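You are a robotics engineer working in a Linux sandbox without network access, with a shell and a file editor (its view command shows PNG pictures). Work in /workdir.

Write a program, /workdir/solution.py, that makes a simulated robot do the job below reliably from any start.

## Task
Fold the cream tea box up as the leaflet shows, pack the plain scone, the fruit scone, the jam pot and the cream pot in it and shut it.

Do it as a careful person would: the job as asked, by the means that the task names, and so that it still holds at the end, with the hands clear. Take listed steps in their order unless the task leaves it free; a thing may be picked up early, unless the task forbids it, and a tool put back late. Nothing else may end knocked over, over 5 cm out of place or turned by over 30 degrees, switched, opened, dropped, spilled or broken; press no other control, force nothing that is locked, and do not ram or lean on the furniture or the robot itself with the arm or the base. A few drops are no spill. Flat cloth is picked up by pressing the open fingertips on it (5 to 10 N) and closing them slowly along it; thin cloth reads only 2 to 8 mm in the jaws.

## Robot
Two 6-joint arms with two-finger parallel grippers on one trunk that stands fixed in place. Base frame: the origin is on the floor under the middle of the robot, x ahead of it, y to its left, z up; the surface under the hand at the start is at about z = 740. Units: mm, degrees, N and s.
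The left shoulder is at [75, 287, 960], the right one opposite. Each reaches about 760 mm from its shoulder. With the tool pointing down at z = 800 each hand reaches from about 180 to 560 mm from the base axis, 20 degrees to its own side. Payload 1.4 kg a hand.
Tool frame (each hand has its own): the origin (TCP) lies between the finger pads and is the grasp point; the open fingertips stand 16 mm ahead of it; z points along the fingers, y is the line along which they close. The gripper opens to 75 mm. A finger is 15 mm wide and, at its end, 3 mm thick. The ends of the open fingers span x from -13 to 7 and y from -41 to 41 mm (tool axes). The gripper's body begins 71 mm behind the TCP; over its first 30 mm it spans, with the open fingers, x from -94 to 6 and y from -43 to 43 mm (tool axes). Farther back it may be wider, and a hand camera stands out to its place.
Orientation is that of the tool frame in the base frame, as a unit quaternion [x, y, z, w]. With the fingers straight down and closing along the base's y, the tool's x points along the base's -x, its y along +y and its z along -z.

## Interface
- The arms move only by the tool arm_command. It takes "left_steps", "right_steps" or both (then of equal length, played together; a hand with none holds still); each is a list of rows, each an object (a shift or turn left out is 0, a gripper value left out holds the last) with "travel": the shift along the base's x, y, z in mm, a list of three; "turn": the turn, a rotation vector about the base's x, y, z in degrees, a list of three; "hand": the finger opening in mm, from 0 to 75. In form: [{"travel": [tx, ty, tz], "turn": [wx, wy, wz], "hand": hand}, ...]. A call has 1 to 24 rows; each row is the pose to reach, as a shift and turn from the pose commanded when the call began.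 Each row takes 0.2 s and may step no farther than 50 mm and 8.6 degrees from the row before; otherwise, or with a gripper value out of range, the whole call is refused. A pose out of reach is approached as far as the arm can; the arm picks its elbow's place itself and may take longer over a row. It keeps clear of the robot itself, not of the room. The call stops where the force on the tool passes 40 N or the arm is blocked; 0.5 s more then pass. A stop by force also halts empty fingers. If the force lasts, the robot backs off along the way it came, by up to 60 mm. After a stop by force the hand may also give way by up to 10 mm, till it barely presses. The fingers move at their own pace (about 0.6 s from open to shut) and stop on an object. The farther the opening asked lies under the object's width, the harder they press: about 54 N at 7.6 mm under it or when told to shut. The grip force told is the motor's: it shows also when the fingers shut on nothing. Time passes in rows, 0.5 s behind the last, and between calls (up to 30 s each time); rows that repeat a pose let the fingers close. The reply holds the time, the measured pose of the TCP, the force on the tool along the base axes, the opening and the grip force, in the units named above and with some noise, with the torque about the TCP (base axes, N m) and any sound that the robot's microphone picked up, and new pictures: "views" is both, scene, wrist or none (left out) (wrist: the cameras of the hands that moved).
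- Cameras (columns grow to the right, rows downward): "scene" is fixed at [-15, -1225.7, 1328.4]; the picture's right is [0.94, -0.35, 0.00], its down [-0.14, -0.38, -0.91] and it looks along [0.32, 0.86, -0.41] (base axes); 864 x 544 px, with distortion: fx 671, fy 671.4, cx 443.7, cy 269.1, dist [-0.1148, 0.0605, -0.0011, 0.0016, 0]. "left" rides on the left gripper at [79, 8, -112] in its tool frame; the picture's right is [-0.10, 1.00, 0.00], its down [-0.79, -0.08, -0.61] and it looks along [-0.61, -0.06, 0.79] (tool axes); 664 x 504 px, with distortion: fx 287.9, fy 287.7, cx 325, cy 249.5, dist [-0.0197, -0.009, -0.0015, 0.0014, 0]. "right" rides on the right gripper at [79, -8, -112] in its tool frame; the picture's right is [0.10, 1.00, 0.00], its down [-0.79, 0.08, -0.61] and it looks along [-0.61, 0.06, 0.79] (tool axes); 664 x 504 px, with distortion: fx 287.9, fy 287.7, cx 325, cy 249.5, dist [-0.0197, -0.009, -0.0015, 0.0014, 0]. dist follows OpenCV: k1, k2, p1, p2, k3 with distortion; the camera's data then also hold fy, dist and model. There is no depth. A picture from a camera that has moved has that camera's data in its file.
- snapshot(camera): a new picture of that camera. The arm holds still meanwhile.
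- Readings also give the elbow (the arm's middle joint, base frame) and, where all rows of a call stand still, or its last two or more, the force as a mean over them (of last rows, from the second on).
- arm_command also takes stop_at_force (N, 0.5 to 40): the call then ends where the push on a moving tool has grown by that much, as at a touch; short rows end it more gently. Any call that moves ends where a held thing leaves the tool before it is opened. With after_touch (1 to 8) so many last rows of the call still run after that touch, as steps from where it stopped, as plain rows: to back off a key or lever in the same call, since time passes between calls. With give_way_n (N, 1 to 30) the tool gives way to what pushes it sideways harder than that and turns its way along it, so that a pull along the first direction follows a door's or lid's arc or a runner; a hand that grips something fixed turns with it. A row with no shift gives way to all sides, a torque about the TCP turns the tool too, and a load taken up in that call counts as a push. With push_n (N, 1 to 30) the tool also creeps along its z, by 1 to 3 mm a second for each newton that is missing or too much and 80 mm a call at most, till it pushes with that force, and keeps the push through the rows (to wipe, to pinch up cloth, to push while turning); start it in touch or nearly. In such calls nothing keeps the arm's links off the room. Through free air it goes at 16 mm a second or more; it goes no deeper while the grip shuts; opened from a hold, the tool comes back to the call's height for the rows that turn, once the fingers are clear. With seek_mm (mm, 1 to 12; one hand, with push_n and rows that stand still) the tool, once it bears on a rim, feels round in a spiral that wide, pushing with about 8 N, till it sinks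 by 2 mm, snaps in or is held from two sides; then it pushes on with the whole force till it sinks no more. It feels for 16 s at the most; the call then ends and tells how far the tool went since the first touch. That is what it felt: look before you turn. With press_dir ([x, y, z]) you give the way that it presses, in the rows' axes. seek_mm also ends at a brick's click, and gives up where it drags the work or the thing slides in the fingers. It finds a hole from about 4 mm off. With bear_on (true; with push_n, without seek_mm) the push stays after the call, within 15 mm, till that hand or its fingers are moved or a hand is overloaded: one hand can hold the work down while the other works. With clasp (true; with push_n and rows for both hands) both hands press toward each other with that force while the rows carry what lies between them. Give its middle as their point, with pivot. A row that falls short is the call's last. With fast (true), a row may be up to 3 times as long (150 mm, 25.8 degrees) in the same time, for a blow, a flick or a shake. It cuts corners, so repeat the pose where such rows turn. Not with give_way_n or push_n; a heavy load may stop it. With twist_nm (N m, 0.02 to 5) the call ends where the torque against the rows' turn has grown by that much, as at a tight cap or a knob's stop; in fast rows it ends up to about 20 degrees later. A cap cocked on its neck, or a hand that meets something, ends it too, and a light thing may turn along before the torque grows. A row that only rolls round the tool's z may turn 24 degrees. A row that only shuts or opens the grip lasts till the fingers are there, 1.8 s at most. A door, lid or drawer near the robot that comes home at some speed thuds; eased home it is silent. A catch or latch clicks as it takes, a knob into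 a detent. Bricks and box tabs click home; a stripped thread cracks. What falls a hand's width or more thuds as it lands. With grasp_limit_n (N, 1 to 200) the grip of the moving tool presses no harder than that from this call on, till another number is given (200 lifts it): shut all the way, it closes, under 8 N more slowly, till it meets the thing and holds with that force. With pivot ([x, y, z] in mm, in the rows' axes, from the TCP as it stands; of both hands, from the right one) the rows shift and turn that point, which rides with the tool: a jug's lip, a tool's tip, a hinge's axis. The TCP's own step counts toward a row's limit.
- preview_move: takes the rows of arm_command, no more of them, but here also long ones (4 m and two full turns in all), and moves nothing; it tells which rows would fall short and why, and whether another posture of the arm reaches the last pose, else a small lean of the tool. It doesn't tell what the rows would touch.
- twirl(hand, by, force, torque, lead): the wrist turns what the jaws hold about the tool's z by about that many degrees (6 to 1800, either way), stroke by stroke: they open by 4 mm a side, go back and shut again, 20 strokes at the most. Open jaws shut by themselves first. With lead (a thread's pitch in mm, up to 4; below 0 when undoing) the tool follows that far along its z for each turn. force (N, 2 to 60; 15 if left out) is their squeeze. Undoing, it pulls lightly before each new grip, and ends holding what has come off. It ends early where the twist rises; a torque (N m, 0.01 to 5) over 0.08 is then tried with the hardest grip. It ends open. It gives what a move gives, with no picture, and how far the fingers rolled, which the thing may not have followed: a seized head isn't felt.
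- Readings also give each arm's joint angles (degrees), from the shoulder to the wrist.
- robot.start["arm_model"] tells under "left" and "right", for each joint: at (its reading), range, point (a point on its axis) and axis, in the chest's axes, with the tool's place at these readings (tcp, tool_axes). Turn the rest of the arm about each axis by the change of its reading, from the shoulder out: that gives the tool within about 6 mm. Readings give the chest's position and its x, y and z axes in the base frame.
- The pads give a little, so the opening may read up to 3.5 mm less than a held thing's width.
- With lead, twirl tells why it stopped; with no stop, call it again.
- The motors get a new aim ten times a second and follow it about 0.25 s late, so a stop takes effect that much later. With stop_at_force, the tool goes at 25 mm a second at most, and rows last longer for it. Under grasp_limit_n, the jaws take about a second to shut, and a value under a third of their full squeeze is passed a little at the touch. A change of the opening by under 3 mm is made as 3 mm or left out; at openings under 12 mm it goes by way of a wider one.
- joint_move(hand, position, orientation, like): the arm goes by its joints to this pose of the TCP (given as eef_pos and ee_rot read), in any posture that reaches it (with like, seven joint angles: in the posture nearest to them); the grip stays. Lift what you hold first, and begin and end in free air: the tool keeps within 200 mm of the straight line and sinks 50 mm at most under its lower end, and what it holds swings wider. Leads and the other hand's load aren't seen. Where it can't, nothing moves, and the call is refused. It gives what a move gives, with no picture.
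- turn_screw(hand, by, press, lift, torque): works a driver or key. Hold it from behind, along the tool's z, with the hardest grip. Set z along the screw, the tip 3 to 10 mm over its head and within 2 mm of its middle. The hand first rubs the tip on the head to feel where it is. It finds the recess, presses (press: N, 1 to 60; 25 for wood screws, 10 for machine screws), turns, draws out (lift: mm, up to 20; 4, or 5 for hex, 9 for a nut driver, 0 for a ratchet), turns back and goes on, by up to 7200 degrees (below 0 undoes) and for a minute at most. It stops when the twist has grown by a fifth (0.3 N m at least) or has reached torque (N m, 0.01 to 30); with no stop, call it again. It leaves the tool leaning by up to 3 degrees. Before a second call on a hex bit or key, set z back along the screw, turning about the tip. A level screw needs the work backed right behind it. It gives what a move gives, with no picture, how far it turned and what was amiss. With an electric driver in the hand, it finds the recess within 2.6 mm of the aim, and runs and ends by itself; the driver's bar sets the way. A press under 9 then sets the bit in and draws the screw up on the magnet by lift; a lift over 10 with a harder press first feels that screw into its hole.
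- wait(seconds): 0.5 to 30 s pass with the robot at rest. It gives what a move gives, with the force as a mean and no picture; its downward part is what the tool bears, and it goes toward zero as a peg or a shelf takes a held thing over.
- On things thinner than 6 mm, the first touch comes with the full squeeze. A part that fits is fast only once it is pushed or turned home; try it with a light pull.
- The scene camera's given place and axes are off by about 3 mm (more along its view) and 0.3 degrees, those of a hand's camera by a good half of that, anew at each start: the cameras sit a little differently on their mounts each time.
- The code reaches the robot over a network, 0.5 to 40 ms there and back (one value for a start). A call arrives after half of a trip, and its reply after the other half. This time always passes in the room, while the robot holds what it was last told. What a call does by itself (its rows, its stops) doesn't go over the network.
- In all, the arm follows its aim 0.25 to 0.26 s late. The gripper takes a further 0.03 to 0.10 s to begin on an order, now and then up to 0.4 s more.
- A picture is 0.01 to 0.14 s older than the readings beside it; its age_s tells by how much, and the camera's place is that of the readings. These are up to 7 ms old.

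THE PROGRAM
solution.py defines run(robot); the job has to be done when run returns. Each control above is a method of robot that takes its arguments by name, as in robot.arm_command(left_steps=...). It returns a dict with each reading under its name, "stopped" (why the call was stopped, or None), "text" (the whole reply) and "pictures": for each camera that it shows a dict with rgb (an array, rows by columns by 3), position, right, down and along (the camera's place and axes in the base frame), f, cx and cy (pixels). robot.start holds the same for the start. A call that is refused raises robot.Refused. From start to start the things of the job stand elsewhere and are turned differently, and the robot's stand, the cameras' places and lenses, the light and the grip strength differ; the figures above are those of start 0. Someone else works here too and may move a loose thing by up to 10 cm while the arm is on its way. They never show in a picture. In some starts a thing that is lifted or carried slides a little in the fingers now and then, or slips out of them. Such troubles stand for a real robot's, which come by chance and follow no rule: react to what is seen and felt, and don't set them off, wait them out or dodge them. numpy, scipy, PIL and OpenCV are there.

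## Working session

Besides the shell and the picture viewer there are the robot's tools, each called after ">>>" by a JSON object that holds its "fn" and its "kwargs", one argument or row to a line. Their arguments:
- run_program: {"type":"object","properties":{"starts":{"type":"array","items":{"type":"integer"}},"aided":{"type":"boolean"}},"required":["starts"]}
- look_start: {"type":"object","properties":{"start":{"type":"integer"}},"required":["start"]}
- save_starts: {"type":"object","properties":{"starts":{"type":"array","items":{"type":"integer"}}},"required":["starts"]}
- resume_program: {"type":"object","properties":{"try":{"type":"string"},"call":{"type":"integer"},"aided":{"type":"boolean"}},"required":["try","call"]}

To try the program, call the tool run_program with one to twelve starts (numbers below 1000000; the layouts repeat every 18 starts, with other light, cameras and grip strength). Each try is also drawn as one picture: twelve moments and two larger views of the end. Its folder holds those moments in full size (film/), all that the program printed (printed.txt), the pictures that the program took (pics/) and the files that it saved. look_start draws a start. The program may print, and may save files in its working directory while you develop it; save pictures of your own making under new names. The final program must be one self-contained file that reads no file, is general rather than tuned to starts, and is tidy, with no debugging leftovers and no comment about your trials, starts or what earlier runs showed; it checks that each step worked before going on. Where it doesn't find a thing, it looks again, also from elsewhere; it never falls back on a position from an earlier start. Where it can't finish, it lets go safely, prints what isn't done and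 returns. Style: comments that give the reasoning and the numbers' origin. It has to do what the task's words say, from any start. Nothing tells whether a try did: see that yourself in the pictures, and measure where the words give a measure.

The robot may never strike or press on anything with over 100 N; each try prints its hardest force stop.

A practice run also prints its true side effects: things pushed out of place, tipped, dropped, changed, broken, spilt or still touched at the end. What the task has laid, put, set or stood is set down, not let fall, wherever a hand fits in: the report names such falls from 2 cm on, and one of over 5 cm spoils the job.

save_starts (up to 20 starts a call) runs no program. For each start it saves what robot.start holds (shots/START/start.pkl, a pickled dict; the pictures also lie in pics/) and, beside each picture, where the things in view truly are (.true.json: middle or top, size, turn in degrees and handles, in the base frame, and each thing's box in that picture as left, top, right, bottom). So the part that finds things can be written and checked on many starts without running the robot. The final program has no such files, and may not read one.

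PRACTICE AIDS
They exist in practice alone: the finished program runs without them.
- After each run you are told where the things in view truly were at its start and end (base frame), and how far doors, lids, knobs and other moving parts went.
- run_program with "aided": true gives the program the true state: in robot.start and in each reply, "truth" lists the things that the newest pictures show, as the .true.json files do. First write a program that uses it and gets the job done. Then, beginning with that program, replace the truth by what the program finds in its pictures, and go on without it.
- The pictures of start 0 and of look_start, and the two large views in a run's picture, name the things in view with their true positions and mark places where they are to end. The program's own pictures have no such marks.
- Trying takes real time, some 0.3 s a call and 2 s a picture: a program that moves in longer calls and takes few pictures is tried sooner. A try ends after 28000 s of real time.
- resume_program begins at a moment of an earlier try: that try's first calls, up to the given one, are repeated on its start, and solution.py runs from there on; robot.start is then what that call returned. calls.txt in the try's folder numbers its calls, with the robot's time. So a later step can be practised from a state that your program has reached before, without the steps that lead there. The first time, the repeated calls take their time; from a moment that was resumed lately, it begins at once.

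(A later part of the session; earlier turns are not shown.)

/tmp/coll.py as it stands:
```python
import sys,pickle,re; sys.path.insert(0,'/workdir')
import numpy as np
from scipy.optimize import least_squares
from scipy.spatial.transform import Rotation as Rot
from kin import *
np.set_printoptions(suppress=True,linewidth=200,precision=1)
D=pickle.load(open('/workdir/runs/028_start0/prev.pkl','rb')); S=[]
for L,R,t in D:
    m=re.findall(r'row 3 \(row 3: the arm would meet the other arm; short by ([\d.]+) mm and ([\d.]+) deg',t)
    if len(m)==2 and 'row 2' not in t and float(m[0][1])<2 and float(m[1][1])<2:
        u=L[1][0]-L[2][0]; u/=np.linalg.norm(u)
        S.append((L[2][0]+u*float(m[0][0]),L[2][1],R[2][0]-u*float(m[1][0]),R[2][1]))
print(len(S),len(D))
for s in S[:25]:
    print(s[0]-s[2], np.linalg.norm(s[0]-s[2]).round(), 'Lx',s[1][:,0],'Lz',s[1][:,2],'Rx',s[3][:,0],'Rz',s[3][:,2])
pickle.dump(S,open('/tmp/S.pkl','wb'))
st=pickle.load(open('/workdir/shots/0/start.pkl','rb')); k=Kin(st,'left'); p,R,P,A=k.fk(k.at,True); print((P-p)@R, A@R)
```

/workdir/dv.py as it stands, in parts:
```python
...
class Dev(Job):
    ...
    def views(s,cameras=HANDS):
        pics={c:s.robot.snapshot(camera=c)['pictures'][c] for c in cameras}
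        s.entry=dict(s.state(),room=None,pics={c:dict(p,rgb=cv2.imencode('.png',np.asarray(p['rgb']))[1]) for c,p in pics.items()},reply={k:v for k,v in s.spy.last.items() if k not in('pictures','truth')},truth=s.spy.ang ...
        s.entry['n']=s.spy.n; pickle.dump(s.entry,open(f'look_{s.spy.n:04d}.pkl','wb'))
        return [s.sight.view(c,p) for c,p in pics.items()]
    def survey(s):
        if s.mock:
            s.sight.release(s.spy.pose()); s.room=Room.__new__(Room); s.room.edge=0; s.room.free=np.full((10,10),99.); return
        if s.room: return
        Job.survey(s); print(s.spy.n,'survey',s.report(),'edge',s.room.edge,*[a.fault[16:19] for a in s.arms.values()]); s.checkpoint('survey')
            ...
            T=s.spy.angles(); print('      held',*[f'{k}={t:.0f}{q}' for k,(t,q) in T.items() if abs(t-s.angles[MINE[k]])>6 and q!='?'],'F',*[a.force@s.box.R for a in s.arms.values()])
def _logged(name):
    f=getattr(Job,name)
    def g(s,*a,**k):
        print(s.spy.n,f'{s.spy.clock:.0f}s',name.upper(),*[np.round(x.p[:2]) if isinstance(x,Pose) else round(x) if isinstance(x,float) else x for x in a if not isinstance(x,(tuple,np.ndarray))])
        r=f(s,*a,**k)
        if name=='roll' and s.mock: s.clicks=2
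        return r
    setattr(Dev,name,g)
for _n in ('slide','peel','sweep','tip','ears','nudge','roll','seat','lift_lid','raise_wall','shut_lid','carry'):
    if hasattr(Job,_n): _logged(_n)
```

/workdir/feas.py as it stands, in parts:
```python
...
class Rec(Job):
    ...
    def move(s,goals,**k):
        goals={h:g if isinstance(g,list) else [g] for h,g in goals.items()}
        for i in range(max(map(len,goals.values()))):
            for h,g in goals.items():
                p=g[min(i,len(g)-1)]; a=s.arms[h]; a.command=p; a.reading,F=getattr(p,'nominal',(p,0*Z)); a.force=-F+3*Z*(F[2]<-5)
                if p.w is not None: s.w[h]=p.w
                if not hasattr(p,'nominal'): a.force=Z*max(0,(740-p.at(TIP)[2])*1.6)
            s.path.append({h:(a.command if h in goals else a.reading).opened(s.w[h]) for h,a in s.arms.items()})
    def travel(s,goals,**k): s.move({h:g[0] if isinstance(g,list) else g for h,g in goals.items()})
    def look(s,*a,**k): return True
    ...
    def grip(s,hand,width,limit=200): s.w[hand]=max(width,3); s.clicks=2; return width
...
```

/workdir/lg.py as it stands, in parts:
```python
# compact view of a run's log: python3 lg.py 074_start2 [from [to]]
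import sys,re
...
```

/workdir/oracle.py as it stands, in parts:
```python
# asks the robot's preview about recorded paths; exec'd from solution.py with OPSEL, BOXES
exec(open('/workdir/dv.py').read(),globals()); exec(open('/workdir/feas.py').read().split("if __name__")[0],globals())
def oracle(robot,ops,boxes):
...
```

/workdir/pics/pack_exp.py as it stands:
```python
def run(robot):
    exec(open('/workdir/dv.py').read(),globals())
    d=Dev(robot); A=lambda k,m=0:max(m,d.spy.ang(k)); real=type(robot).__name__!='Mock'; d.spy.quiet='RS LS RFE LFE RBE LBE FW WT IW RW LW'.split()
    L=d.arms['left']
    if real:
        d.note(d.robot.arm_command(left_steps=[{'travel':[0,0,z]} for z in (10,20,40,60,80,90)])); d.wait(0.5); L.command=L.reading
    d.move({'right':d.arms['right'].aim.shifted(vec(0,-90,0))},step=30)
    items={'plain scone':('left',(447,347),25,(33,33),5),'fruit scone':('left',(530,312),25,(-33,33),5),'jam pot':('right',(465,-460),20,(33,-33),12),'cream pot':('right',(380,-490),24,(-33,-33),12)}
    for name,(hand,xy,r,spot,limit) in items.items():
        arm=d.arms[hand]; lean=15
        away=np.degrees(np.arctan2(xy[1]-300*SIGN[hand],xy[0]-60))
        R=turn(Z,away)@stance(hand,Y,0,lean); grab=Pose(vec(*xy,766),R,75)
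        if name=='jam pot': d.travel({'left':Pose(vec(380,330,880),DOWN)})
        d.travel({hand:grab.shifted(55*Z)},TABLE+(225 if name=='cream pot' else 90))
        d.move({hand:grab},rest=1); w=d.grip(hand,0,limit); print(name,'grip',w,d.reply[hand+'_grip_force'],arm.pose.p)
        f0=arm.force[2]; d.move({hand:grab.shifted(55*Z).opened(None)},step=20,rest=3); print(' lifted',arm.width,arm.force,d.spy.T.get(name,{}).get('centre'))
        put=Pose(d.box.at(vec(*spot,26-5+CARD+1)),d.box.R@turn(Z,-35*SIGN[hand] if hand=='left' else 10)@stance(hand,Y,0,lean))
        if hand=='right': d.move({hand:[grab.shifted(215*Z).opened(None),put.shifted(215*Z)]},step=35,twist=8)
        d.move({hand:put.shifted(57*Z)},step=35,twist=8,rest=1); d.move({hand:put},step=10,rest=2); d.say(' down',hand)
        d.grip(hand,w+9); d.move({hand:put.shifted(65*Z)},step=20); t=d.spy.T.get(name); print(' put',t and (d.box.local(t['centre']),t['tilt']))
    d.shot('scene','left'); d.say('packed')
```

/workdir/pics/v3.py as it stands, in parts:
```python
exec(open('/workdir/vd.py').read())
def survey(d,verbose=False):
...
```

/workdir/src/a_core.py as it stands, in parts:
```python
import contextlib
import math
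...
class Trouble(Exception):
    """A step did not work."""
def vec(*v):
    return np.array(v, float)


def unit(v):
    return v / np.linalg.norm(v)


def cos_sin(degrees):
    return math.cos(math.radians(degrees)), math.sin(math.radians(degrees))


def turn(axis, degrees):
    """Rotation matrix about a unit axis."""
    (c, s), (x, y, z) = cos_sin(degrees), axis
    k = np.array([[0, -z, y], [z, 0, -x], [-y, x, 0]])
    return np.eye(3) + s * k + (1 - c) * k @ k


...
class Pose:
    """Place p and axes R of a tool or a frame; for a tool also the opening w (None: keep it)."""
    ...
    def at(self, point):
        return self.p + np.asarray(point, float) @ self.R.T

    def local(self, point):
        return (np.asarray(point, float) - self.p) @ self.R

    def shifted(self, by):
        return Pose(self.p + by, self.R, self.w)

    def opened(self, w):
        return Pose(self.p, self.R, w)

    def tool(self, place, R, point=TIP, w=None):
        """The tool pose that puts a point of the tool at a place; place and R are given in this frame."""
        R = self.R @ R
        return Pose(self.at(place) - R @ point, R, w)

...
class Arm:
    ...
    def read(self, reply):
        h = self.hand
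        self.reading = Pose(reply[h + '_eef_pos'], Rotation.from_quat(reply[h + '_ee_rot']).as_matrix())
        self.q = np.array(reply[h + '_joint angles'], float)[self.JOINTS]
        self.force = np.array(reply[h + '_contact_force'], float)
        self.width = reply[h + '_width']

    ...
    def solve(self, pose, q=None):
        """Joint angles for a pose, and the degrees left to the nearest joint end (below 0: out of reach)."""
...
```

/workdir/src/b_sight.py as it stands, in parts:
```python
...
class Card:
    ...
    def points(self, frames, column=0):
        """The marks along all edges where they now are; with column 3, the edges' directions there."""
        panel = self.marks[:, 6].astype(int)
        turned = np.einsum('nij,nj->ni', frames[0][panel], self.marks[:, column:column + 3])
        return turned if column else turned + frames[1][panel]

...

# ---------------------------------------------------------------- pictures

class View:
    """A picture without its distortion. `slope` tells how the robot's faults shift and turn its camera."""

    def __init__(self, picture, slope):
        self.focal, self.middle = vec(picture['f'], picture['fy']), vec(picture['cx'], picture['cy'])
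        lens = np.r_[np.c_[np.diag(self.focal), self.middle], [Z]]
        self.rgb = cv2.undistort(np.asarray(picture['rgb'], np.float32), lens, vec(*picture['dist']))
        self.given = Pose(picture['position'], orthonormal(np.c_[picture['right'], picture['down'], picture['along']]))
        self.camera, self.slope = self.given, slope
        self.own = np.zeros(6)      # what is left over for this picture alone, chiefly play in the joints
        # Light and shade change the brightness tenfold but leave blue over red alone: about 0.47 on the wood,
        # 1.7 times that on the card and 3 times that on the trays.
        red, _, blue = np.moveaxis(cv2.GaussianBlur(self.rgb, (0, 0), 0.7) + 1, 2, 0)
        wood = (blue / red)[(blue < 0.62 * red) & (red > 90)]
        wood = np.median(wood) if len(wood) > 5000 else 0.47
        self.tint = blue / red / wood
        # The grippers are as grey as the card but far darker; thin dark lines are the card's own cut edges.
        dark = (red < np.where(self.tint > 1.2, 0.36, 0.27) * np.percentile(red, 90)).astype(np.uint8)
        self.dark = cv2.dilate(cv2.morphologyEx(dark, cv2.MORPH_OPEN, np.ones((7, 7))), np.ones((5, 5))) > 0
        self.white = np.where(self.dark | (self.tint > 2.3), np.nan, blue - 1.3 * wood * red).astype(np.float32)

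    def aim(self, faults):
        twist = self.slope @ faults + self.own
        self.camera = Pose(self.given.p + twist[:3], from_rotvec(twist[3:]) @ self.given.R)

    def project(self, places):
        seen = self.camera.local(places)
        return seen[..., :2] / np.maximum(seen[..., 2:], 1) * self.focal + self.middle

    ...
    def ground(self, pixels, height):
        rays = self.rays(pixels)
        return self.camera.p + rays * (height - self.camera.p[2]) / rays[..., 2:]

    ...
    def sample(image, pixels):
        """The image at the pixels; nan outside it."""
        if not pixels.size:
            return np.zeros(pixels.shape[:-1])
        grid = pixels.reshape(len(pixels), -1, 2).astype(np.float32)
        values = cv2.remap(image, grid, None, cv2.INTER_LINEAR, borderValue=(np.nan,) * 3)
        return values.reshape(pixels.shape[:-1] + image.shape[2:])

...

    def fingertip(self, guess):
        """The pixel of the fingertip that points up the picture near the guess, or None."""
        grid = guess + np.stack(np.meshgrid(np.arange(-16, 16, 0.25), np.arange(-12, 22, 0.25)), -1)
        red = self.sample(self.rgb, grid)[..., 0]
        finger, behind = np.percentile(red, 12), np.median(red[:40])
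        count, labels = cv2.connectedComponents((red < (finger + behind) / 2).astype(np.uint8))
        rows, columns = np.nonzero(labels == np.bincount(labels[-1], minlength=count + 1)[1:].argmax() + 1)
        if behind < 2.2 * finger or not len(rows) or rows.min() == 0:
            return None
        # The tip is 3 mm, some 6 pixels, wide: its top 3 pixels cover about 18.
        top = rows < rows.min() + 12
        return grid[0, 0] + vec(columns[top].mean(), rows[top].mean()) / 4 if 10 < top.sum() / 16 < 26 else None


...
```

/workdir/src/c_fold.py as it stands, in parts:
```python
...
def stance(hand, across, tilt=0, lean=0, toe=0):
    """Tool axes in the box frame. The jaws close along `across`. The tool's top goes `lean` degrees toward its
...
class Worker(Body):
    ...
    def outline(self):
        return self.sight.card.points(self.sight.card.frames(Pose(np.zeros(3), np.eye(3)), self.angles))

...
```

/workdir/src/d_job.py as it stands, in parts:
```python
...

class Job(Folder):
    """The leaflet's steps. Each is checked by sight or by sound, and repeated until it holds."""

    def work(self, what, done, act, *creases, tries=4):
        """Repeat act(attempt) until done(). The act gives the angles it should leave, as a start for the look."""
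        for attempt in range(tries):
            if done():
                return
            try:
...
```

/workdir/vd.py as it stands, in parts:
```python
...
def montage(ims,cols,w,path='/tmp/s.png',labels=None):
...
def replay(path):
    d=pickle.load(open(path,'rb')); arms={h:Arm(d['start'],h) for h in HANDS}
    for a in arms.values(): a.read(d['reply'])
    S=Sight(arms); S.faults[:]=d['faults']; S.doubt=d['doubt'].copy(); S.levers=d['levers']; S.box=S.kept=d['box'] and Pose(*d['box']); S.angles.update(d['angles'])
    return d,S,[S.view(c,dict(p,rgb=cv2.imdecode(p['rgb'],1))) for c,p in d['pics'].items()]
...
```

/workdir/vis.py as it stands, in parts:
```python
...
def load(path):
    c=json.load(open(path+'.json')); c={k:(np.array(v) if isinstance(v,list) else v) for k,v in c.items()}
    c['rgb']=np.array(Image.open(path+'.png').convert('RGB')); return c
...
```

View /tmp/s.png

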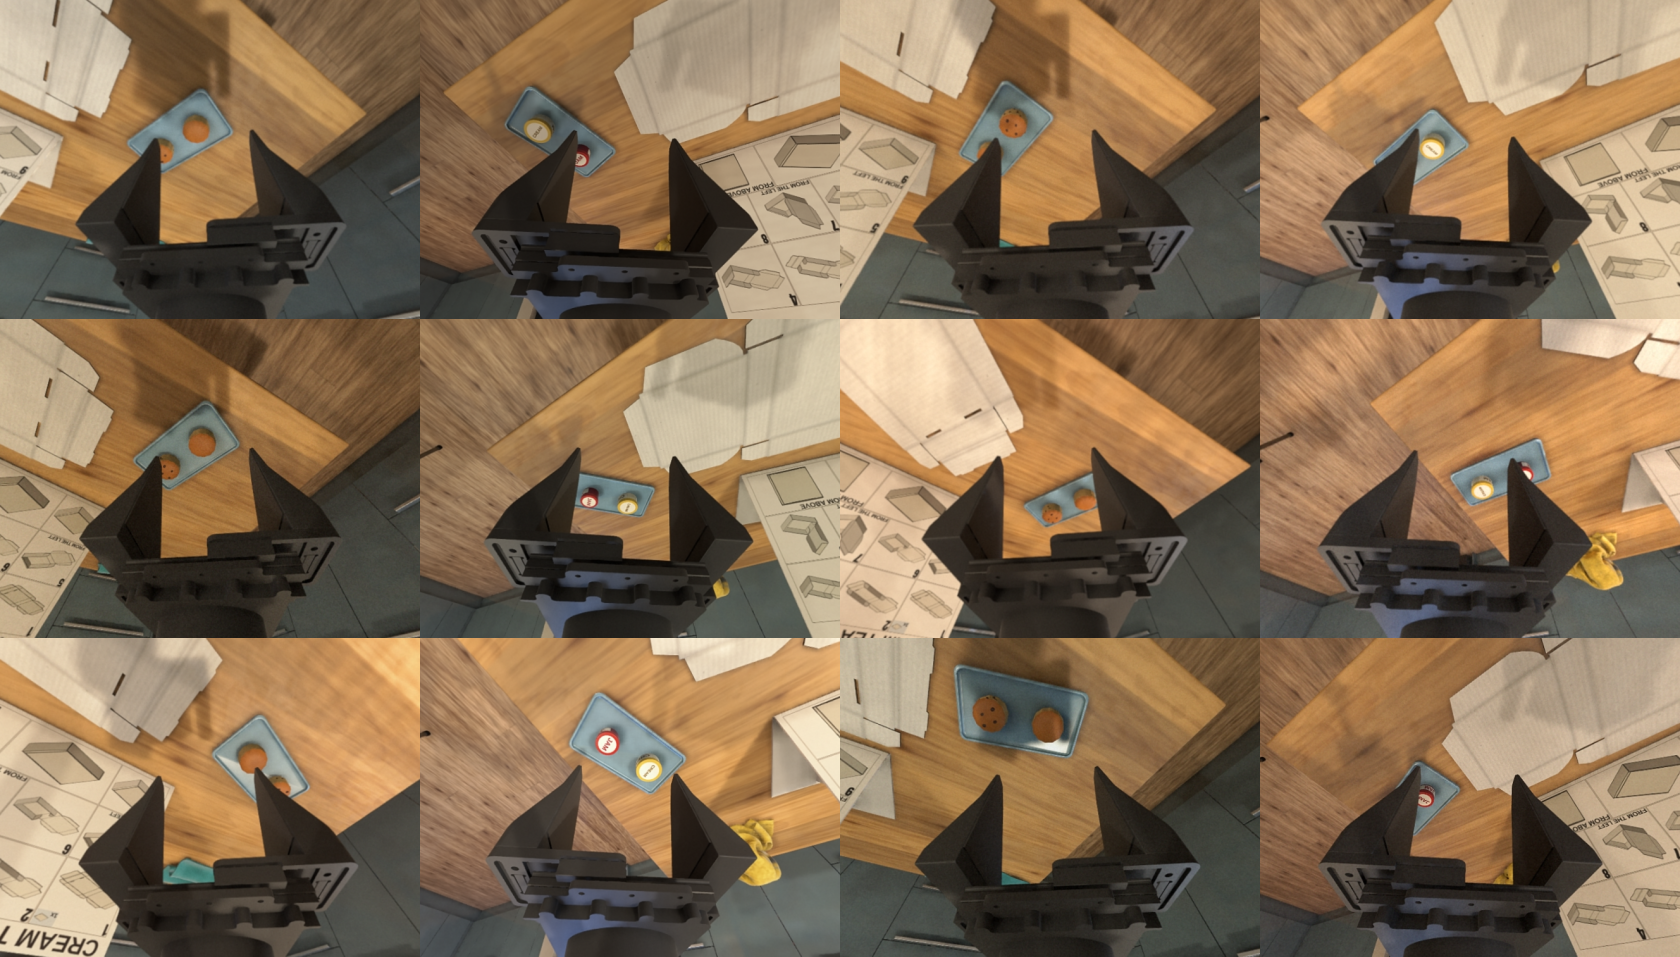

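```bash
cd /workdir; cat > /tmp/a.py <<'E'
exec(open('/workdir/vd.py').read())
ims=[];lab=[]
for r in ('072_start0','072_start13','072_start4','074_start2','074_start7','074_start12'):
  for n in ('plain scone','fruit scone','jam pot','cream pot'):
    best=None
    for f in ('0004','0008','0012'):
        d,S,V=replay(f'runs/{r}/look_{f}.pkl'); d2=pickle.load(open(f'runs/{r}/look_0012.pkl','rb'))
        c=vec(*d2['T'][n]['centre'])
        for v in V:
            uv=v.project(c); g=uv+np.stack(np.meshgrid(np.arange(-40,40,.5),np.arange(-40,40,.5)),-1)
            w=v.sample(v.dark.astype(np.float32),g[40:-40,40:-40]); s=np.nan_to_num(w,nan=1).mean()+v.camera.local(c)[2]/3000
            if best is None or s<best[0]: best=(s,np.nan_to_num(v.sample(v.rgb,g)).clip(0,255).astype(np.uint8))
    ims.append(best[1])
montage(ims,8,210)
E
python3 /tmp/a.py; ls runs/071_start20 runs/065_start0/pics
```

```text
runs/065_start0/pics:
357_scene.json
357_scene.png
358_left.json
358_left.png

runs/071_start20:
calls.txt
film
film.png
log.pkl
pics
printed.txt
solution.py
```

View /tmp/s.png

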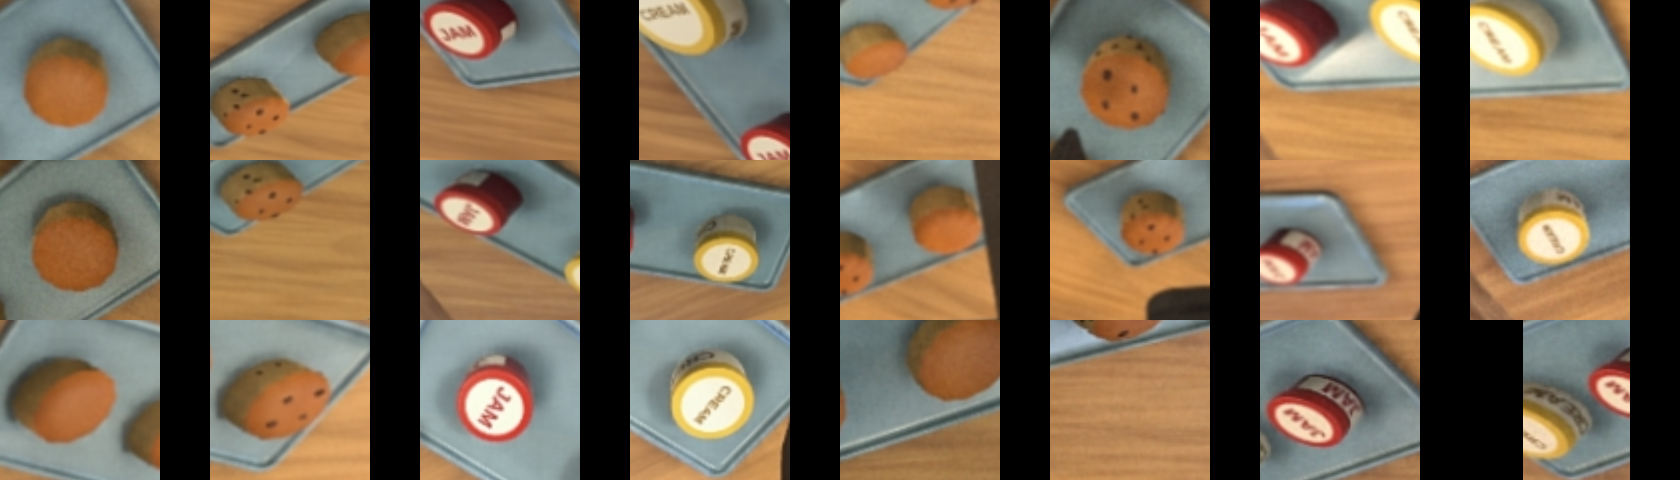

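```bash
cd /workdir; cat > /tmp/a.py <<'E'
exec(open('/workdir/vd.py').read())
for n,rr in (('plain scone',((0,18),)),('jam pot',((0,13),(17,19))),('cream pot',((0,16),(21,23)))):
 for r in ('072_start0','072_start13','072_start4','074_start2','074_start7','074_start12'):
    ck=pickle.load(open(f'runs/{r}/ck_0012.pkl','rb'))
    for f in ('0008','0012'):
        d,S,V=replay(f'runs/{r}/look_{f}.pkl'); c=vec(*ck['T'][n]['centre']); c[2]=ck['T'][n]['foot_top_z'][1]; c=Pose(*ck['gauge']).at(c)
        v=V[0 if 'scone' in n else 1]; v.aim(ck['faults'])
        red,green,blue=np.moveaxis(cv2.GaussianBlur(v.rgb,(0,0),.7)+1,2,0); m=(blue<.62*red)&(red>90); wg=np.median((green/red)[m]); hue=green/red/wg
        g=np.stack(np.meshgrid(np.arange(-30,31.),np.arange(-30,31.),0),-1)[:,:,0]; rad=np.hypot(g[...,0],g[...,1]); uv=v.project(c+g)
        if np.nan_to_num(v.sample(v.dark.astype(np.float32),uv),nan=1)[rad<22].mean()>.03: continue
        print(n,r,f,f'wood {wg:.2f} {np.median((blue/red)[m]):.2f} hue',np.percentile(hue[m],(1,10,90,99)),*[(np.percentile(v.sample(hue,uv)[(rad>=a)&(rad<=b)],(20,50,80)),np.percentile(v.sample(v.tint,uv)[(rad>=a)&(rad<=b)],(20,50,80))) for a,b in rr])
E
python3 /tmp/a.py | sed 's/array//g; s/, dtype=float32//g; s/ \+/ /g'
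```

```text
plain scone 072_start0 0008 wood 0.75 0.47 hue [0.86 0.96 1.04 1.06] (([0.8 , 0.82, 0.84]), ([0.59, 0.67, 0.75]))
plain scone 072_start4 0008 wood 0.71 0.41 hue [0.84 0.95 1.04 1.12] (([0.8 , 0.82, 0.84]), ([0.59, 0.67, 0.73]))
plain scone 074_start2 0008 wood 0.71 0.43 hue [0.92 0.96 1.04 1.1 ] (([0.8 , 0.82, 0.87]), ([0.58, 0.66, 0.81]))
jam pot 072_start4 0008 wood 0.77 0.55 hue [0.92 0.96 1.04 1.06] (([1. , 1.12, 1.2 ]), ([1.21, 1.34, 1.44])) (([0.62, 0.79, 0.93]), ([0.76, 0.98, 1.26]))
jam pot 074_start7 0008 wood 0.75 0.48 hue [0.93 0.97 1.05 1.11] (([1.06, 1.29, 1.34]), ([1.54, 1.85, 1.91])) (([0.48, 0.56, 0.67]), ([0.62, 0.75, 0.97]))
cream pot 072_start0 0008 wood 0.73 0.47 hue [0.93 0.96 1.05 1.08] (([1.18, 1.22, 1.23]), ([1.44, 1.61, 1.63])) (([1.1 , 1.14, 1.35]), ([0.89, 1.07, 1.8 ]))
cream pot 072_start13 0008 wood 0.74 0.50 hue [0.95 0.97 1.05 1.07] (([1.22, 1.26, 1.28]), ([1.44, 1.58, 1.63])) (([1.09, 1.13, 1.23]), ([0.74, 0.91, 1.34]))
cream pot 072_start4 0008 wood 0.77 0.55 hue [0.92 0.96 1.04 1.06] (([1.17, 1.21, 1.22]), ([1.26, 1.4 , 1.44])) (([1.09, 1.13, 1.22]), ([0.76, 0.97, 1.27]))
cream pot 074_start2 0008 wood 0.72 0.48 hue [0.92 0.96 1.06 1.09] (([1.21, 1.28, 1.31]), ([1.44, 1.65, 1.74])) (([1.15, 1.25, 1.38]), ([1.02, 1.41, 1.87]))
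cream pot 074_start7 0008 wood 0.75 0.48 hue [0.93 0.97 1.05 1.11] (([1.26, 1.31, 1.33]), ([1.66, 1.83, 1.88])) (([1.12, 1.15, 1.24]), ([0.75, 0.89, 1.27]))
```

```bash
cd /workdir; python3 - <<'E'
p='src/b_sight.py'; s=open(p).read()
s=s.replace('''# ---------------------------------------------------------------- pictures
''','''# ---------------------------------------------------------------- pictures

# The food in the order of packing: the hand on its side, its radius and height, and its place in the box.
Food = collections.namedtuple('Food', 'hand radius height spot')
FOOD = {'plain scone': Food('left', 24.5, 30, (33, 33)), 'fruit scone': Food('left', 24.5, 30, (-33, 33)),
        'jam pot': Food('right', 20, 30, (33, -33)), 'cream pot': Food('right', 24, 28, (-33, -33))}


def ramp(values, zero, one):
    return np.nan_to_num((values - zero) / (one - zero)).clip(0, 1)

''')
s=s.replace('''        red, _, blue = np.moveaxis(cv2.GaussianBlur(self.rgb, (0, 0), 0.7) + 1, 2, 0)
        wood = (blue / red)[(blue < 0.62 * red) & (red > 90)]
        wood = np.median(wood) if len(wood) > 5000 else 0.47
        self.tint = blue / red / wood
''','''        red, green, blue = np.moveaxis(cv2.GaussianBlur(self.rgb, (0, 0), 0.7) + 1, 2, 0)
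        wooden = (blue < 0.62 * red) & (red > 90)
        wood, grain = ([np.median((c / red)[wooden]) for c in (blue, green)] if wooden.sum() > 5000 else (0.47, 0.74))
        self.tint, self.hue = blue / red / wood, green / red / grain
''')
s=s.replace('''    def fingertip(self, guess):''','''    def food(self, name, top, taken=()):
        """Where that item's top, at that height, shows best, and how well from 0 to 1. `taken` places don't count."""
        grid = np.stack(np.meshgrid(np.arange(170, 770, 1.5), np.arange(-720, 720, 1.5), top, indexing='ij'), -1)[:, :, 0]
        pixels, radius = self.project(grid), FOOD[name].radius
        hue, tint, red = (self.sample(image, pixels) for image in (self.hue, self.tint, self.rgb[..., 0].copy()))

        def share(image, inner, outer):
            r = np.hypot(*np.ogrid[-33:34:1.5, -33:34:1.5])
            ring = ramp(r, inner - 1.5, inner) * ramp(r, outer + 1.5, outer)
            return cv2.filter2D(image.astype(np.float32), -1, ring / ring.sum())

        # Against the wood, hue and tint are 0.82 and 0.66 on a crust, 0.55 and 0.75 on the jam's rim, 1.14 and 0.9 on
        # the cream's rim, and 1.25 and 1.6 on the pots' labels.
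        if 'scone' in name:
            crust = ramp(hue, 0.95, 0.87) * ramp(hue, 0.6, 0.7) * ramp(tint, 1, 0.85)
            score = share(crust, 0, radius - 1) - share(crust, radius + 2, radius + 7)
            # Currants are specks under 0.7 times as bright as the crust around them.
            red = np.nan_to_num(red)
            currants = ramp(share(red < 0.7 * cv2.medianBlur(red, 5), 0, radius - 5), 0.002, 0.01)
            score *= 0.8 + 0.2 * (currants if 'fruit' in name else 1 - currants)
        else:
            rim = ramp(hue, 0.95, 0.7) if 'jam' in name else ramp(hue, 1.02, 1.09) * ramp(tint, 1.4, 1.1)
            label = ramp(tint, 1.1, 1.35) * ramp(tint, 2.4, 2.1)
            score = share(rim, radius - 3.5, radius - 1) * share(label, radius - 9, radius - 6)
        for place in taken:
            score[np.linalg.norm(grid[..., :2] - place[:2], axis=2) < 30] = 0
        best = grid[np.unravel_index(score.argmax(), score.shape)]
        weight = (score - 0.8 * score.max()).clip(1e-9) * (np.linalg.norm(grid - best, axis=2) < 10)
        return np.tensordot(weight, grid, 2) / weight.sum(), score.max()

    def fingertip(self, guess):''')
open(p,'w').write(s)
p='src/a_core.py'; s=open(p).read(); s=s.replace('import contextlib','import collections\nimport contextlib'); open(p,'w').write(s)
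E
cat > /tmp/a.py <<'E'
exec(open('/workdir/vd.py').read())
for r in ('072_start0','072_start13','072_start4','074_start2','074_start7','074_start12'):
    ck=pickle.load(open(f'runs/{r}/ck_0012.pkl','rb'))
    for f in ('0004','0008','0012'):
        d,S,V=replay(f'runs/{r}/look_{f}.pkl'); out=[]
        for n in FOOD:
            c=vec(*ck['T'][n]['centre']); c[2]=ck['T'][n]['foot_top_z'][1]; c=Pose(*ck['gauge']).at(c)
            v=V[0 if 'scone' in n else 1]; v.aim(ck['faults']); t=time.time()
            p,s=v.food(n,c[2]); out.append(f'{n[:3]} {s:.2f} {np.linalg.norm((p-c)[:2]):5.1f}')
        print(r,f,' | '.join(out),round(time.time()-t,2))
E
python3 /tmp/a.py
```

```text
072_start0 0004 pla 0.85  10.0 | fru 0.68  93.4 | jam 0.69   4.4 | cre 0.39   3.4 0.08
072_start0 0008 pla 0.86   7.4 | fru 0.69  93.7 | jam 0.47   2.6 | cre 0.70   3.5 0.08
072_start0 0012 pla 0.25 720.6 | fru 0.20 714.9 | jam 0.03 427.2 | cre 0.17 760.8 0.09
072_start13 0004 pla 0.85  95.0 | fru 0.68   8.1 | jam 0.32   5.8 | cre 0.72   2.8 0.1
072_start13 0008 pla 0.68  93.7 | fru 0.85   5.3 | jam 0.04 330.4 | cre 0.62   2.5 0.09
072_start13 0012 pla 0.24 695.6 | fru 0.19 676.1 | jam 0.06 941.1 | cre 0.14 734.4 0.09
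072_start4 0004 pla 0.89   6.1 | fru 0.71  92.1 | jam 0.66   5.5 | cre 0.64   4.9 0.08
072_start4 0008 pla 0.88   4.6 | fru 0.72   6.6 | jam 0.53   2.6 | cre 0.40   3.0 0.08
072_start4 0012 pla 0.30 714.5 | fru 0.24 705.3 | jam 0.02 446.0 | cre 0.29 552.6 0.09
074_start2 0004 pla 0.85  11.1 | fru 0.68  92.4 | jam 0.10 704.8 | cre 0.31   5.7 0.07
074_start2 0008 pla 0.84  10.5 | fru 0.67  94.3 | jam 0.30   5.8 | cre 0.73   5.3 0.07
074_start2 0012 pla 0.28 897.7 | fru 0.22 884.0 | jam 0.08 775.8 | cre 0.15 361.5 0.07
074_start7 0004 pla 0.88  80.6 | fru 0.70   9.6 | jam 0.76   2.2 | cre 0.74   2.6 0.07
074_start7 0008 pla 0.81   7.8 | fru 0.70  96.7 | jam 0.86   0.8 | cre 0.78   1.9 0.08
074_start7 0012 pla 0.33 863.3 | fru 0.26 952.5 | jam 0.21 770.1 | cre 0.19 711.5 0.08
074_start12 0004 pla 0.91   5.6 | fru 0.90   5.0 | jam 0.72   3.3 | cre 0.22 673.6 0.08
074_start12 0008 pla 0.91   4.5 | fru 0.89   2.7 | jam 0.56   3.4 | cre 0.22 265.4 0.08
074_start12 0012 pla 0.29 787.7 | fru 0.23 710.1 | jam 0.15 959.8 | cre 0.25 1032.0 0.08
```

```bash
cd /workdir; python3 - <<'E'
p='src/b_sight.py'; s=open(p).read()
s=s.replace('''        def share(image, inner, outer):
            r = np.hypot(*np.ogrid[-33:34:1.5, -33:34:1.5])
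            ring = ramp(r, inner - 1.5, inner) * ramp(r, outer + 1.5, outer)
''','''        def share(image, inner, outer, far=False):
            (x, y), ahead = np.ogrid[-33:34:1.5, -33:34:1.5], unit(self.camera.R[:2, 2])
            r = np.hypot(x, y)
            ring = ramp(r, inner - 1.5, inner) * ramp(r, outer + 1.5, outer) * (x * ahead[0] + y * ahead[1] + r * (not far) >= -8)
''')
s=s.replace('''            score = share(crust, 0, radius - 1) - share(crust, radius + 2, radius + 7)
''','''            # The side that faces the camera is nearly as brown as the top, so only the far rim tells the place.
            score = share(crust, 0, radius - 3) * (share(crust, radius - 6, radius - 1, True) -
                                                   share(crust, radius + 1, radius + 6, True))
''')
s=s.replace("red < 0.7 * cv2.medianBlur(red, 5), 0, radius - 5), 0.002, 0.01)","red < 0.8 * cv2.blur(red, (7, 7)), 0, radius - 7), 0.004, 0.02)").replace("under 0.7 times","under 0.8 times")
s=s.replace("weight = (score - 0.8 * score.max())","weight = (score - 0.85 * score.max())")
open(p,'w').write(s)
E
python3 /tmp/a.py | grep -v 0012
```

```text
072_start0 0004 pla 0.80  11.6 | fru 0.64  95.5 | jam 0.69   4.4 | cre 0.39   3.3 0.08
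072_start0 0008 pla 0.78   9.5 | fru 0.62  95.0 | jam 0.47   2.6 | cre 0.70   3.5 0.08
072_start13 0004 pla 0.57  96.8 | fru 0.71   9.7 | jam 0.32   5.5 | cre 0.72   2.7 0.07
072_start13 0008 pla 0.63  95.2 | fru 0.78   7.5 | jam 0.04 330.4 | cre 0.62   2.6 0.07
072_start4 0004 pla 0.86   7.4 | fru 0.69  93.7 | jam 0.66   5.3 | cre 0.64   4.8 0.08
072_start4 0008 pla 0.81   6.4 | fru 0.65  93.5 | jam 0.53   2.4 | cre 0.40   2.7 0.08
074_start2 0004 pla 0.72  12.4 | fru 0.58  94.6 | jam 0.10 704.6 | cre 0.31   5.3 0.08
074_start2 0008 pla 0.72  12.6 | fru 0.62  14.0 | jam 0.30   5.7 | cre 0.73   5.4 0.08
074_start7 0004 pla 0.78   9.6 | fru 0.81  10.4 | jam 0.76   2.1 | cre 0.74   2.5 0.08
074_start7 0008 pla 0.66   9.6 | fru 0.60  96.9 | jam 0.86   0.9 | cre 0.78   1.9 0.08
074_start12 0004 pla 0.88   6.3 | fru 0.84   6.0 | jam 0.72   3.2 | cre 0.22 673.6 0.07
074_start12 0008 pla 0.84   5.2 | fru 0.82   4.0 | jam 0.56   3.3 | cre 0.22 265.4 0.09
```

```bash
cd /workdir; cat > /tmp/b.py <<'E'
exec(open('/workdir/vd.py').read())
ims=[]
for r in ('072_start0','072_start13','074_start2','074_start7','074_start12'):
    ck=pickle.load(open(f'runs/{r}/ck_0012.pkl','rb'))
    for f in ('0004','0008'):
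        d,S,V=replay(f'runs/{r}/look_{f}.pkl'); n='fruit scone' if r=='072_start13' else 'plain scone'
        c=vec(*ck['T'][n]['centre']); c[2]=ck['T'][n]['foot_top_z'][1]; c=Pose(*ck['gauge']).at(c)
        v=V[0]; v.aim(ck['faults']); p,s=v.food(n,c[2])
        g=np.stack(np.meshgrid(np.arange(-50,50,.5),np.arange(-50,50,.5),0,indexing='ij'),-1)[:,:,0]; uv=v.project(c+g)
        a=np.nan_to_num(v.sample(v.rgb,uv)).clip(0,255).astype(np.uint8); h=(np.nan_to_num(v.sample(v.hue,uv)-.7)*500).clip(0,255).astype(np.uint8); h=np.dstack([h]*3)
        for im in (a,h):
            cv2.circle(im,(100,100),49,(0,255,0),1); cv2.circle(im,tuple((100+2*(p-c)[1::-1]).astype(int)),49,(255,0,0),1); ims.append(im)
        print(r,f,(p-c)[:2],v.camera.p-c,Pose(*ck['gauge']).at(c)-c)
montage(ims,10,170)
E
python3 /tmp/b.py
```

```text
072_start0 0004 [-8.64 -7.72] [-232.15 -195.69  325.37] [ 4.29 -5.04  0.  ]
072_start0 0008 [-7.55 -5.81] [-154.34  -75.54  289.26] [ 4.29 -5.04  0.  ]
072_start13 0004 [-7.37 -6.26] [-233.56 -144.    323.72] [1.62 1.04 0.  ]
072_start13 0008 [-5.68 -4.82] [-162.93  -28.19  285.47] [1.62 1.04 0.  ]
074_start2 0004 [-9.4  -8.11] [-306.19 -340.3   331.86] [-18.85   4.42   0.  ]
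074_start2 0008 [-10.42  -7.06] [-225.02 -225.07  288.75] [-18.85   4.42   0.  ]
074_start7 0004 [-6.23 -7.32] [-171.23 -260.44  328.45] [-11.8    2.03   0.  ]
074_start7 0008 [-6.31 -7.26] [ -93.67 -145.17  285.75] [-11.8    2.03   0.  ]
074_start12 0004 [-4.21 -4.62] [-148.64 -171.9   317.04] [13.09  4.43  0.  ]
074_start12 0008 [-1.58 -4.95] [-75.27 -50.28 285.39] [13.09  4.43  0.  ]
```

View /tmp/s.png

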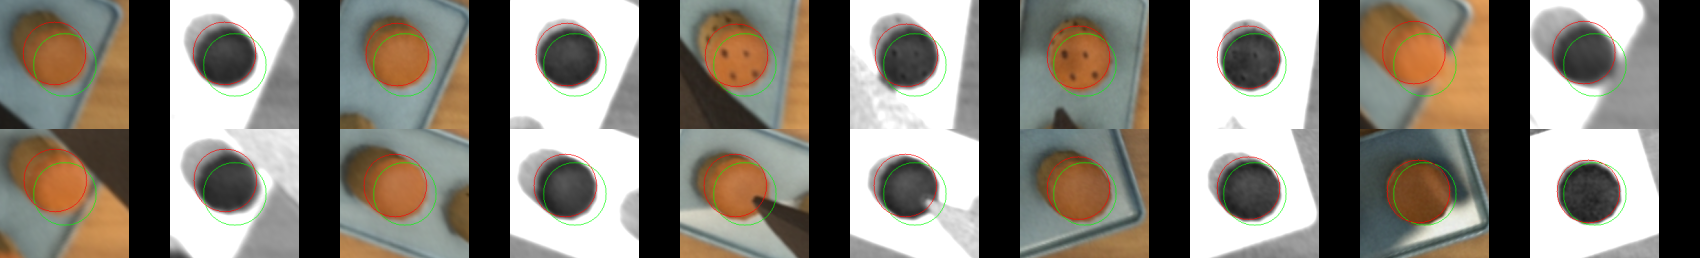

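```bash
cd /workdir; python3 - <<'E'
p='src/b_sight.py'; s=open(p).read()
a=s.index("        def share(image, inner, outer, far=False):"); b=s.index("            return cv2.filter2D(image")
s=s[:a]+'''        def share(image, inner, outer):
            r = np.hypot(*np.ogrid[-33:34:1.5, -33:34:1.5])
            ring = ramp(r, inner - 1.5, inner) * ramp(r, outer + 1.5, outer)
'''+s[b:]
a=s.index("            # The side that faces the camera"); b=s.index("            # Currants are")
s=s[:a]+"            score = share(crust, 0, radius - 1) - share(crust, radius + 2, radius + 6)\n"+s[b:]
s=s.replace("crust = ramp(hue, 0.95, 0.87) * ramp(hue, 0.6, 0.7) * ramp(tint, 1, 0.85)","crust = ramp(hue, 0.94, 0.86) * ramp(hue, 0.6, 0.7) * ramp(tint, 1.1, 0.9)")
s=s.replace("Food('left', 24.5, 30,","Food('left', 22, 28,").replace("radius - 7), 0.004, 0.02)","radius - 5), 0.004, 0.02)").replace("its radius and height,","its top's radius and height,")
open(p,'w').write(s)
E
sed -i "s/c\[2\]=ck\['T'\]\[n\]\['foot_top_z'\]\[1\]/c[2]=745+FOOD[n].height/" /tmp/a.py; python3 /tmp/a.py | grep -v 0012; grep -n "def \|^class" coll.py kin.py mock.py feas.py oracle.py | head -50
```

```text
072_start0 0004 pla 0.98   8.1 | fru 0.78  92.4 | jam 0.69   4.4 | cre 0.39   3.3 0.07
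072_start0 0008 pla 0.98   6.2 | fru 0.78  92.8 | jam 0.47   2.6 | cre 0.70   3.5 0.07
072_start13 0004 pla 0.76  93.7 | fru 0.95   6.4 | jam 0.32   5.5 | cre 0.72   2.7 0.07
072_start13 0008 pla 0.79  92.4 | fru 0.98   4.3 | jam 0.04 330.4 | cre 0.62   2.6 0.07
072_start4 0004 pla 0.97   4.3 | fru 0.77  91.2 | jam 0.66   5.3 | cre 0.64   4.8 0.07
072_start4 0008 pla 0.98   3.5 | fru 0.83   5.0 | jam 0.53   2.4 | cre 0.40   2.7 0.07
074_start2 0004 pla 0.93   8.5 | fru 0.74  91.6 | jam 0.10 704.6 | cre 0.31   5.3 0.07
074_start2 0008 pla 0.96   8.2 | fru 0.83   9.5 | jam 0.30   5.7 | cre 0.73   5.4 0.07
074_start7 0004 pla 0.96   6.9 | fru 0.96   7.0 | jam 0.76   2.1 | cre 0.74   2.5 0.07
074_start7 0008 pla 0.89   7.6 | fru 0.90  94.6 | jam 0.86   0.9 | cre 0.78   1.9 0.07
074_start12 0004 pla 0.95   4.0 | fru 0.96   3.9 | jam 0.72   3.2 | cre 0.22 673.6 0.07
074_start12 0008 pla 0.94   4.1 | fru 0.97   2.8 | jam 0.56   3.3 | cre 0.22 265.4 0.07
coll.py:5:def frames(h,p,R):
coll.py:12:def balls(h,p,R):
coll.py:16:def apart(L,R): a,b=balls('left',*L[:2]),balls('right',*R[:2]); return (np.linalg.norm(a[:,None]-b[None],axis=2)-X[:,4][:,None]-X[:,4]).min()
coll.py:17:def trunk(h,p,R): c=balls(h,p,R); return (np.linalg.norm(np.maximum(np.c_[c[:,0]-140,c[:,2]-920,830-c[:,2]],0),axis=1)-X[:,4]).min()
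coll.py:18:def margin(h,p,R): q,e,m=K[h].ik(p,R); return m if e<1 else -e
kin.py:4:def rod(a,t):
kin.py:7:class Kin:
kin.py:8:    def __init__(s,start,side):
kin.py:13:    def fk(s,q,full=False):
kin.py:20:    def ik(s,p,R,q=None):
mock.py:7:class Refused(Exception): pass
mock.py:8:class Mock:
mock.py:10:    def __init__(s,box,start=0):
mock.py:13:    def truth(s): return [dict(name='cream tea box',centre=[s.box[0],s.box[1],741],yaw=s.box[2]+180,tilt=0)]
mock.py:14:    def play(s,kw,real):
mock.py:35:    def reply(s,text=''):
mock.py:43:    def arm_command(s,**kw): b=s.play(kw,True); return s.reply(b and 'MOCK '+b)
mock.py:44:    def preview_move(s,**kw): b=s.play(kw,False); return dict(text=b and 'would fall short '+b,stopped=None)
mock.py:45:    def wait(s,seconds): s.t+=seconds; return s.reply()
mock.py:46:    def snapshot(s,camera): return s.reply()
feas.py:5:class Fake:
feas.py:7:class Rec(Job):
feas.py:8:    def __init__(s,x,y,yaw):
feas.py:11:    def place(s,hand,spot,R,point=TIP,width=None,force=None):
feas.py:15:    def move(s,goals,**k):
feas.py:23:    def travel(s,goals,**k): s.move({h:g[0] if isinstance(g,list) else g for h,g in goals.items()})
feas.py:24:    def look(s,*a,**k): return True
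feas.py:25:    def lay(s,*a,**k): pass
feas.py:26:    def wait(s,seconds): pass
feas.py:27:    def grip(s,hand,width,limit=200): s.w[hand]=max(width,3); s.clicks=2; return width
feas.py:28:    def work(s,what,done,act,*c,tries=4):
feas.py:31:def grab(name,*key):
feas.py:33:    def f(r):
feas.py:42:def record(op,box): r=Rec(*box); OPS[op](r); return r.path
feas.py:43:def margins(path):
oracle.py:3:def oracle(robot,ops,boxes):
```

```bash
cd /workdir; mv src/d_job.py src/e_job.py; cat > src/d_pack.py <<'E'


# ---------------------------------------------------------------- packing

class Packer(Folder):
    """Finds the food and sets it into the box. Places are given in the base frame."""

    TRAY = 5        # height of a tray's floor

    def __init__(self, robot):
        super().__init__(robot)
        self.packed = {}    # where each item stands, in the frame of the box

    def facing(self, hand, place, lean, swing=0):
        """Tool axes for reaching straight out from the shoulder to a place, then swung about the vertical."""
        x, y, _ = place - self.arms[hand].points[0]
        return turn(Z, math.degrees(math.atan2(y, x)) + swing) @ stance(hand, Y, 0, lean)

    def headroom(self, *places):
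        """The height at which a fingertip clears the card on a straight way between these places."""
        card, way = self.box.at(self.outline()), np.linspace(places[0], places[-1], 20)
        near = np.linalg.norm(card[:, None, :2] - way[:, :2], axis=2).min(1) < 95
        return max(self.SAFE, card[near, 2].max(initial=0) + 22)

    def go(self, hand, pose):
        self.travel({hand: pose}, **{hand: self.headroom(self.arms[hand].pose.p, pose.p)})

    def glimpse(self, name, hand):
        """The middle of the item's foot if this hand's camera sees the item, else None."""
        view, height = self.views([hand])[0], FOOD[name].height
        taken = [self.box.at(spot) for other, spot in self.packed.items() if other != name]
        top, score = view.food(name, TABLE + CARD + height, taken)
        if score < 0.45:
            return None
        around = view.project(top + [40 * vec(*cos_sin(a), 0) - height * Z for a in range(0, 360, 15)])
        floor = TABLE + (self.TRAY if np.mean(view.sample(view.tint, around) > 2.2) > 0.2 else
                         CARD if np.abs(self.box.local(top)[:2]).max() < 84 else 0)
        return view.ground(view.project(top), floor + height) - height * Z

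    def find(self, name):
        """Look the item's side of the table over, from near to far, and then the box and the other side."""
        own = FOOD[name].hand
        for hand in own, OTHER[own]:
            for x, y, lean in (330, 390, 15), (370, 400, 30), (300, 330, 0), (320, 150, 5):
                place = vec(x, y * SIGN[hand], TABLE + 235)
                self.park(OTHER[hand])
                self.go(hand, Pose(place, self.facing(hand, place, lean), 75))
                foot = self.glimpse(name, hand)
                if foot is not None:
                    return foot
        raise Trouble(f'the {name} is not to be seen')

    def park(self, hand):
        """Take a hand out of the other's way, to where it looks at the box."""
        pose = Pose((330, 290 * SIGN[hand], TABLE + 235), turn(Z, -15 * SIGN[hand]) @ DOWN, 75)
        if SIGN[hand] * self.arms[hand].pose.p[1] < 280:
            self.go(hand, pose)

    def take(self, name, foot):
        """Grip an item 21 mm above its foot and lift it. Gives the lean of the tool."""
        hand = FOOD[name].hand
        arm = self.arms[hand]
        # The farther out, the more the tool has to lean.
        lean = next((a for a in (15, 22, 29, 36) if arm.solve(Pose(foot + 90 * Z, self.facing(hand, foot, a)))[1] > 12), 43)

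        def over(height):
            return Pose(foot + (21 + height) * Z, self.facing(hand, foot, lean), 75)

        # Look from 65 and from 38 mm up, where the fingertips are just above it: it may be moved meanwhile.
        heights = [65, 38]
        for _ in range(6):
            self.go(hand, over(65)) if heights[0] == 65 else self.move({hand: over(38)}, rest=2)
            expected, foot = foot, self.glimpse(name, hand)
            if foot is None:
                raise Trouble(f'the {name} has gone')
            heights = [65, 38] if np.linalg.norm(foot - expected) > 20 else heights[1:]
            if not heights:
                break
        self.move({hand: [over(34), over(0)]}, step=8, rest=1)
        # A scone dents from 7 N on.
        self.grip(hand, 0, 4 if 'scone' in name else 12)
        self.bear(name, [over(34).opened(None)], step=12)
        return lean

    def bear(self, name, poses, **options):
        """Move the hand that holds the item, and see that it still does."""
        food = FOOD[name]
        self.move({food.hand: poses}, carrying=True, **options)
        if self.arms[food.hand].width < 1.5 * food.radius:
            raise Trouble(f'the {name} is not in the hand')

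    def put(self, name, lean):
        hand, spot = FOOD[name].hand, vec(*FOOD[name].spot, CARD)
        arm = self.arms[hand]

        def over(height):
            # The jaws close across the box's diagonal, or, under the lid, nearly along its length.
            R = turn(Z, -35 if hand == 'left' else 10) @ stance(hand, Y, 0, lean)
            return self.place(hand, spot + (21 + height) * Z, R, np.zeros(3))

        here, high = arm.aim, self.headroom(arm.pose.p, over(0).p) + 12 + self.extra * (hand == 'right')
        self.bear(name, [p.shifted(Z * (high - p.p[2])) for p in (here, over(0))], step=30, twist=6, rest=1)
        self.look()
        self.bear(name, [over(high - TABLE - 24), over(52)], step=25, rest=1)
        self.bear(name, [over(12), over(2)], step=8, rest=2)
        self.grip(hand, arm.width + 11)
        self.move({hand: over(65)}, step=15, rest=1)

    extra = 0
E
python3 - <<'E'
p='/workdir/src/e_job.py'; s=open(p).read()
s=s.replace('class Job(Folder):','class Job(Packer):')
s+='''
    def pack(self):
        for name, food in FOOD.items():
            foot = None
            for _ in range(5):
                try:
                    foot = self.find(name) if foot is None else foot
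                    if np.linalg.norm(self.box.local(foot)[:2] - food.spot) < 12:
                        self.packed[name] = self.box.local(foot)
                        break
                    self.park(OTHER[food.hand])
                    self.put(name, self.take(name, foot))
                    self.grip(food.hand, 75)
                    foot = self.glimpse(name, food.hand)
                except (Trouble, self.robot.Refused) as trouble:
                    print(f'pack the {name}: {trouble}')
                    foot = None
            else:
                raise Trouble(f'could not pack the {name}')
'''
open(p,'w').write(s)
p='/workdir/dv.py'; s=open(p).read()
s=s.replace("def _logged(name):",'''    def item(s,name):
        t=s.spy.T.get(name)
        return None if t is None or s.gauge is None else s.gauge.at(t['centre'])
    def glimpse(s,name,hand):
        f=Job.glimpse(s,name,hand); t=s.item(name); T=s.spy.T.get(name,{})
        print(s.spy.n,f'{s.spy.clock:.0f}s  see',name[:5],f if f is None else np.round(f),f'sc {s.score:.2f}','' if t is None or f is None else f'err{(f-t)[:2]} z{T["foot_top_z"][0]:.0f}','' if name in s.spy.fresh else 'stale',f'TILT{T["tilt"]}' if T.get('tilt',0)>5 else '')
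        return f
    def bear(s,name,poses,**k):
        try: Job.bear(s,name,poses,**k)
        finally:
            a=s.arms[FOOD[name].hand]; t=s.item(name)
            print(s.spy.n,'   bear z',round(a.pose.p[2]-740),'w',a.width,None if t is None else np.round(t-a.pose.p),'tilt',s.spy.T.get(name,{}).get('tilt'),'' if name in s.spy.fresh else 'stale')
_food=View.food
def _spyfood(v,*a,**k):
    r=_food(v,*a,**k); Dev.score=r[1]; return r
View.food=_spyfood
def _logged(name):''').replace("'shut_lid','carry'","'shut_lid','take'")
open(p,'w').write(s)
E
cat > solution.py <<'E'
def run(robot):
    exec(open('/workdir/dv.py').read(),globals())
    d=Dev(robot)
    try:
        d.survey()
        d.extra=140
        d.pack()
    except Exception: traceback.print_exc(file=sys.stdout)
E
sed -i 's/src\/d_job/src\/e_job/' *.py; grep -n "src/" feas.py mock.py oracle.py | cut -c1-160
```

```text
feas.py:4:    for _f in sorted(glob.glob('/workdir/src/*.py')): exec(compile(open(_f).read(),_f,'exec'))
```

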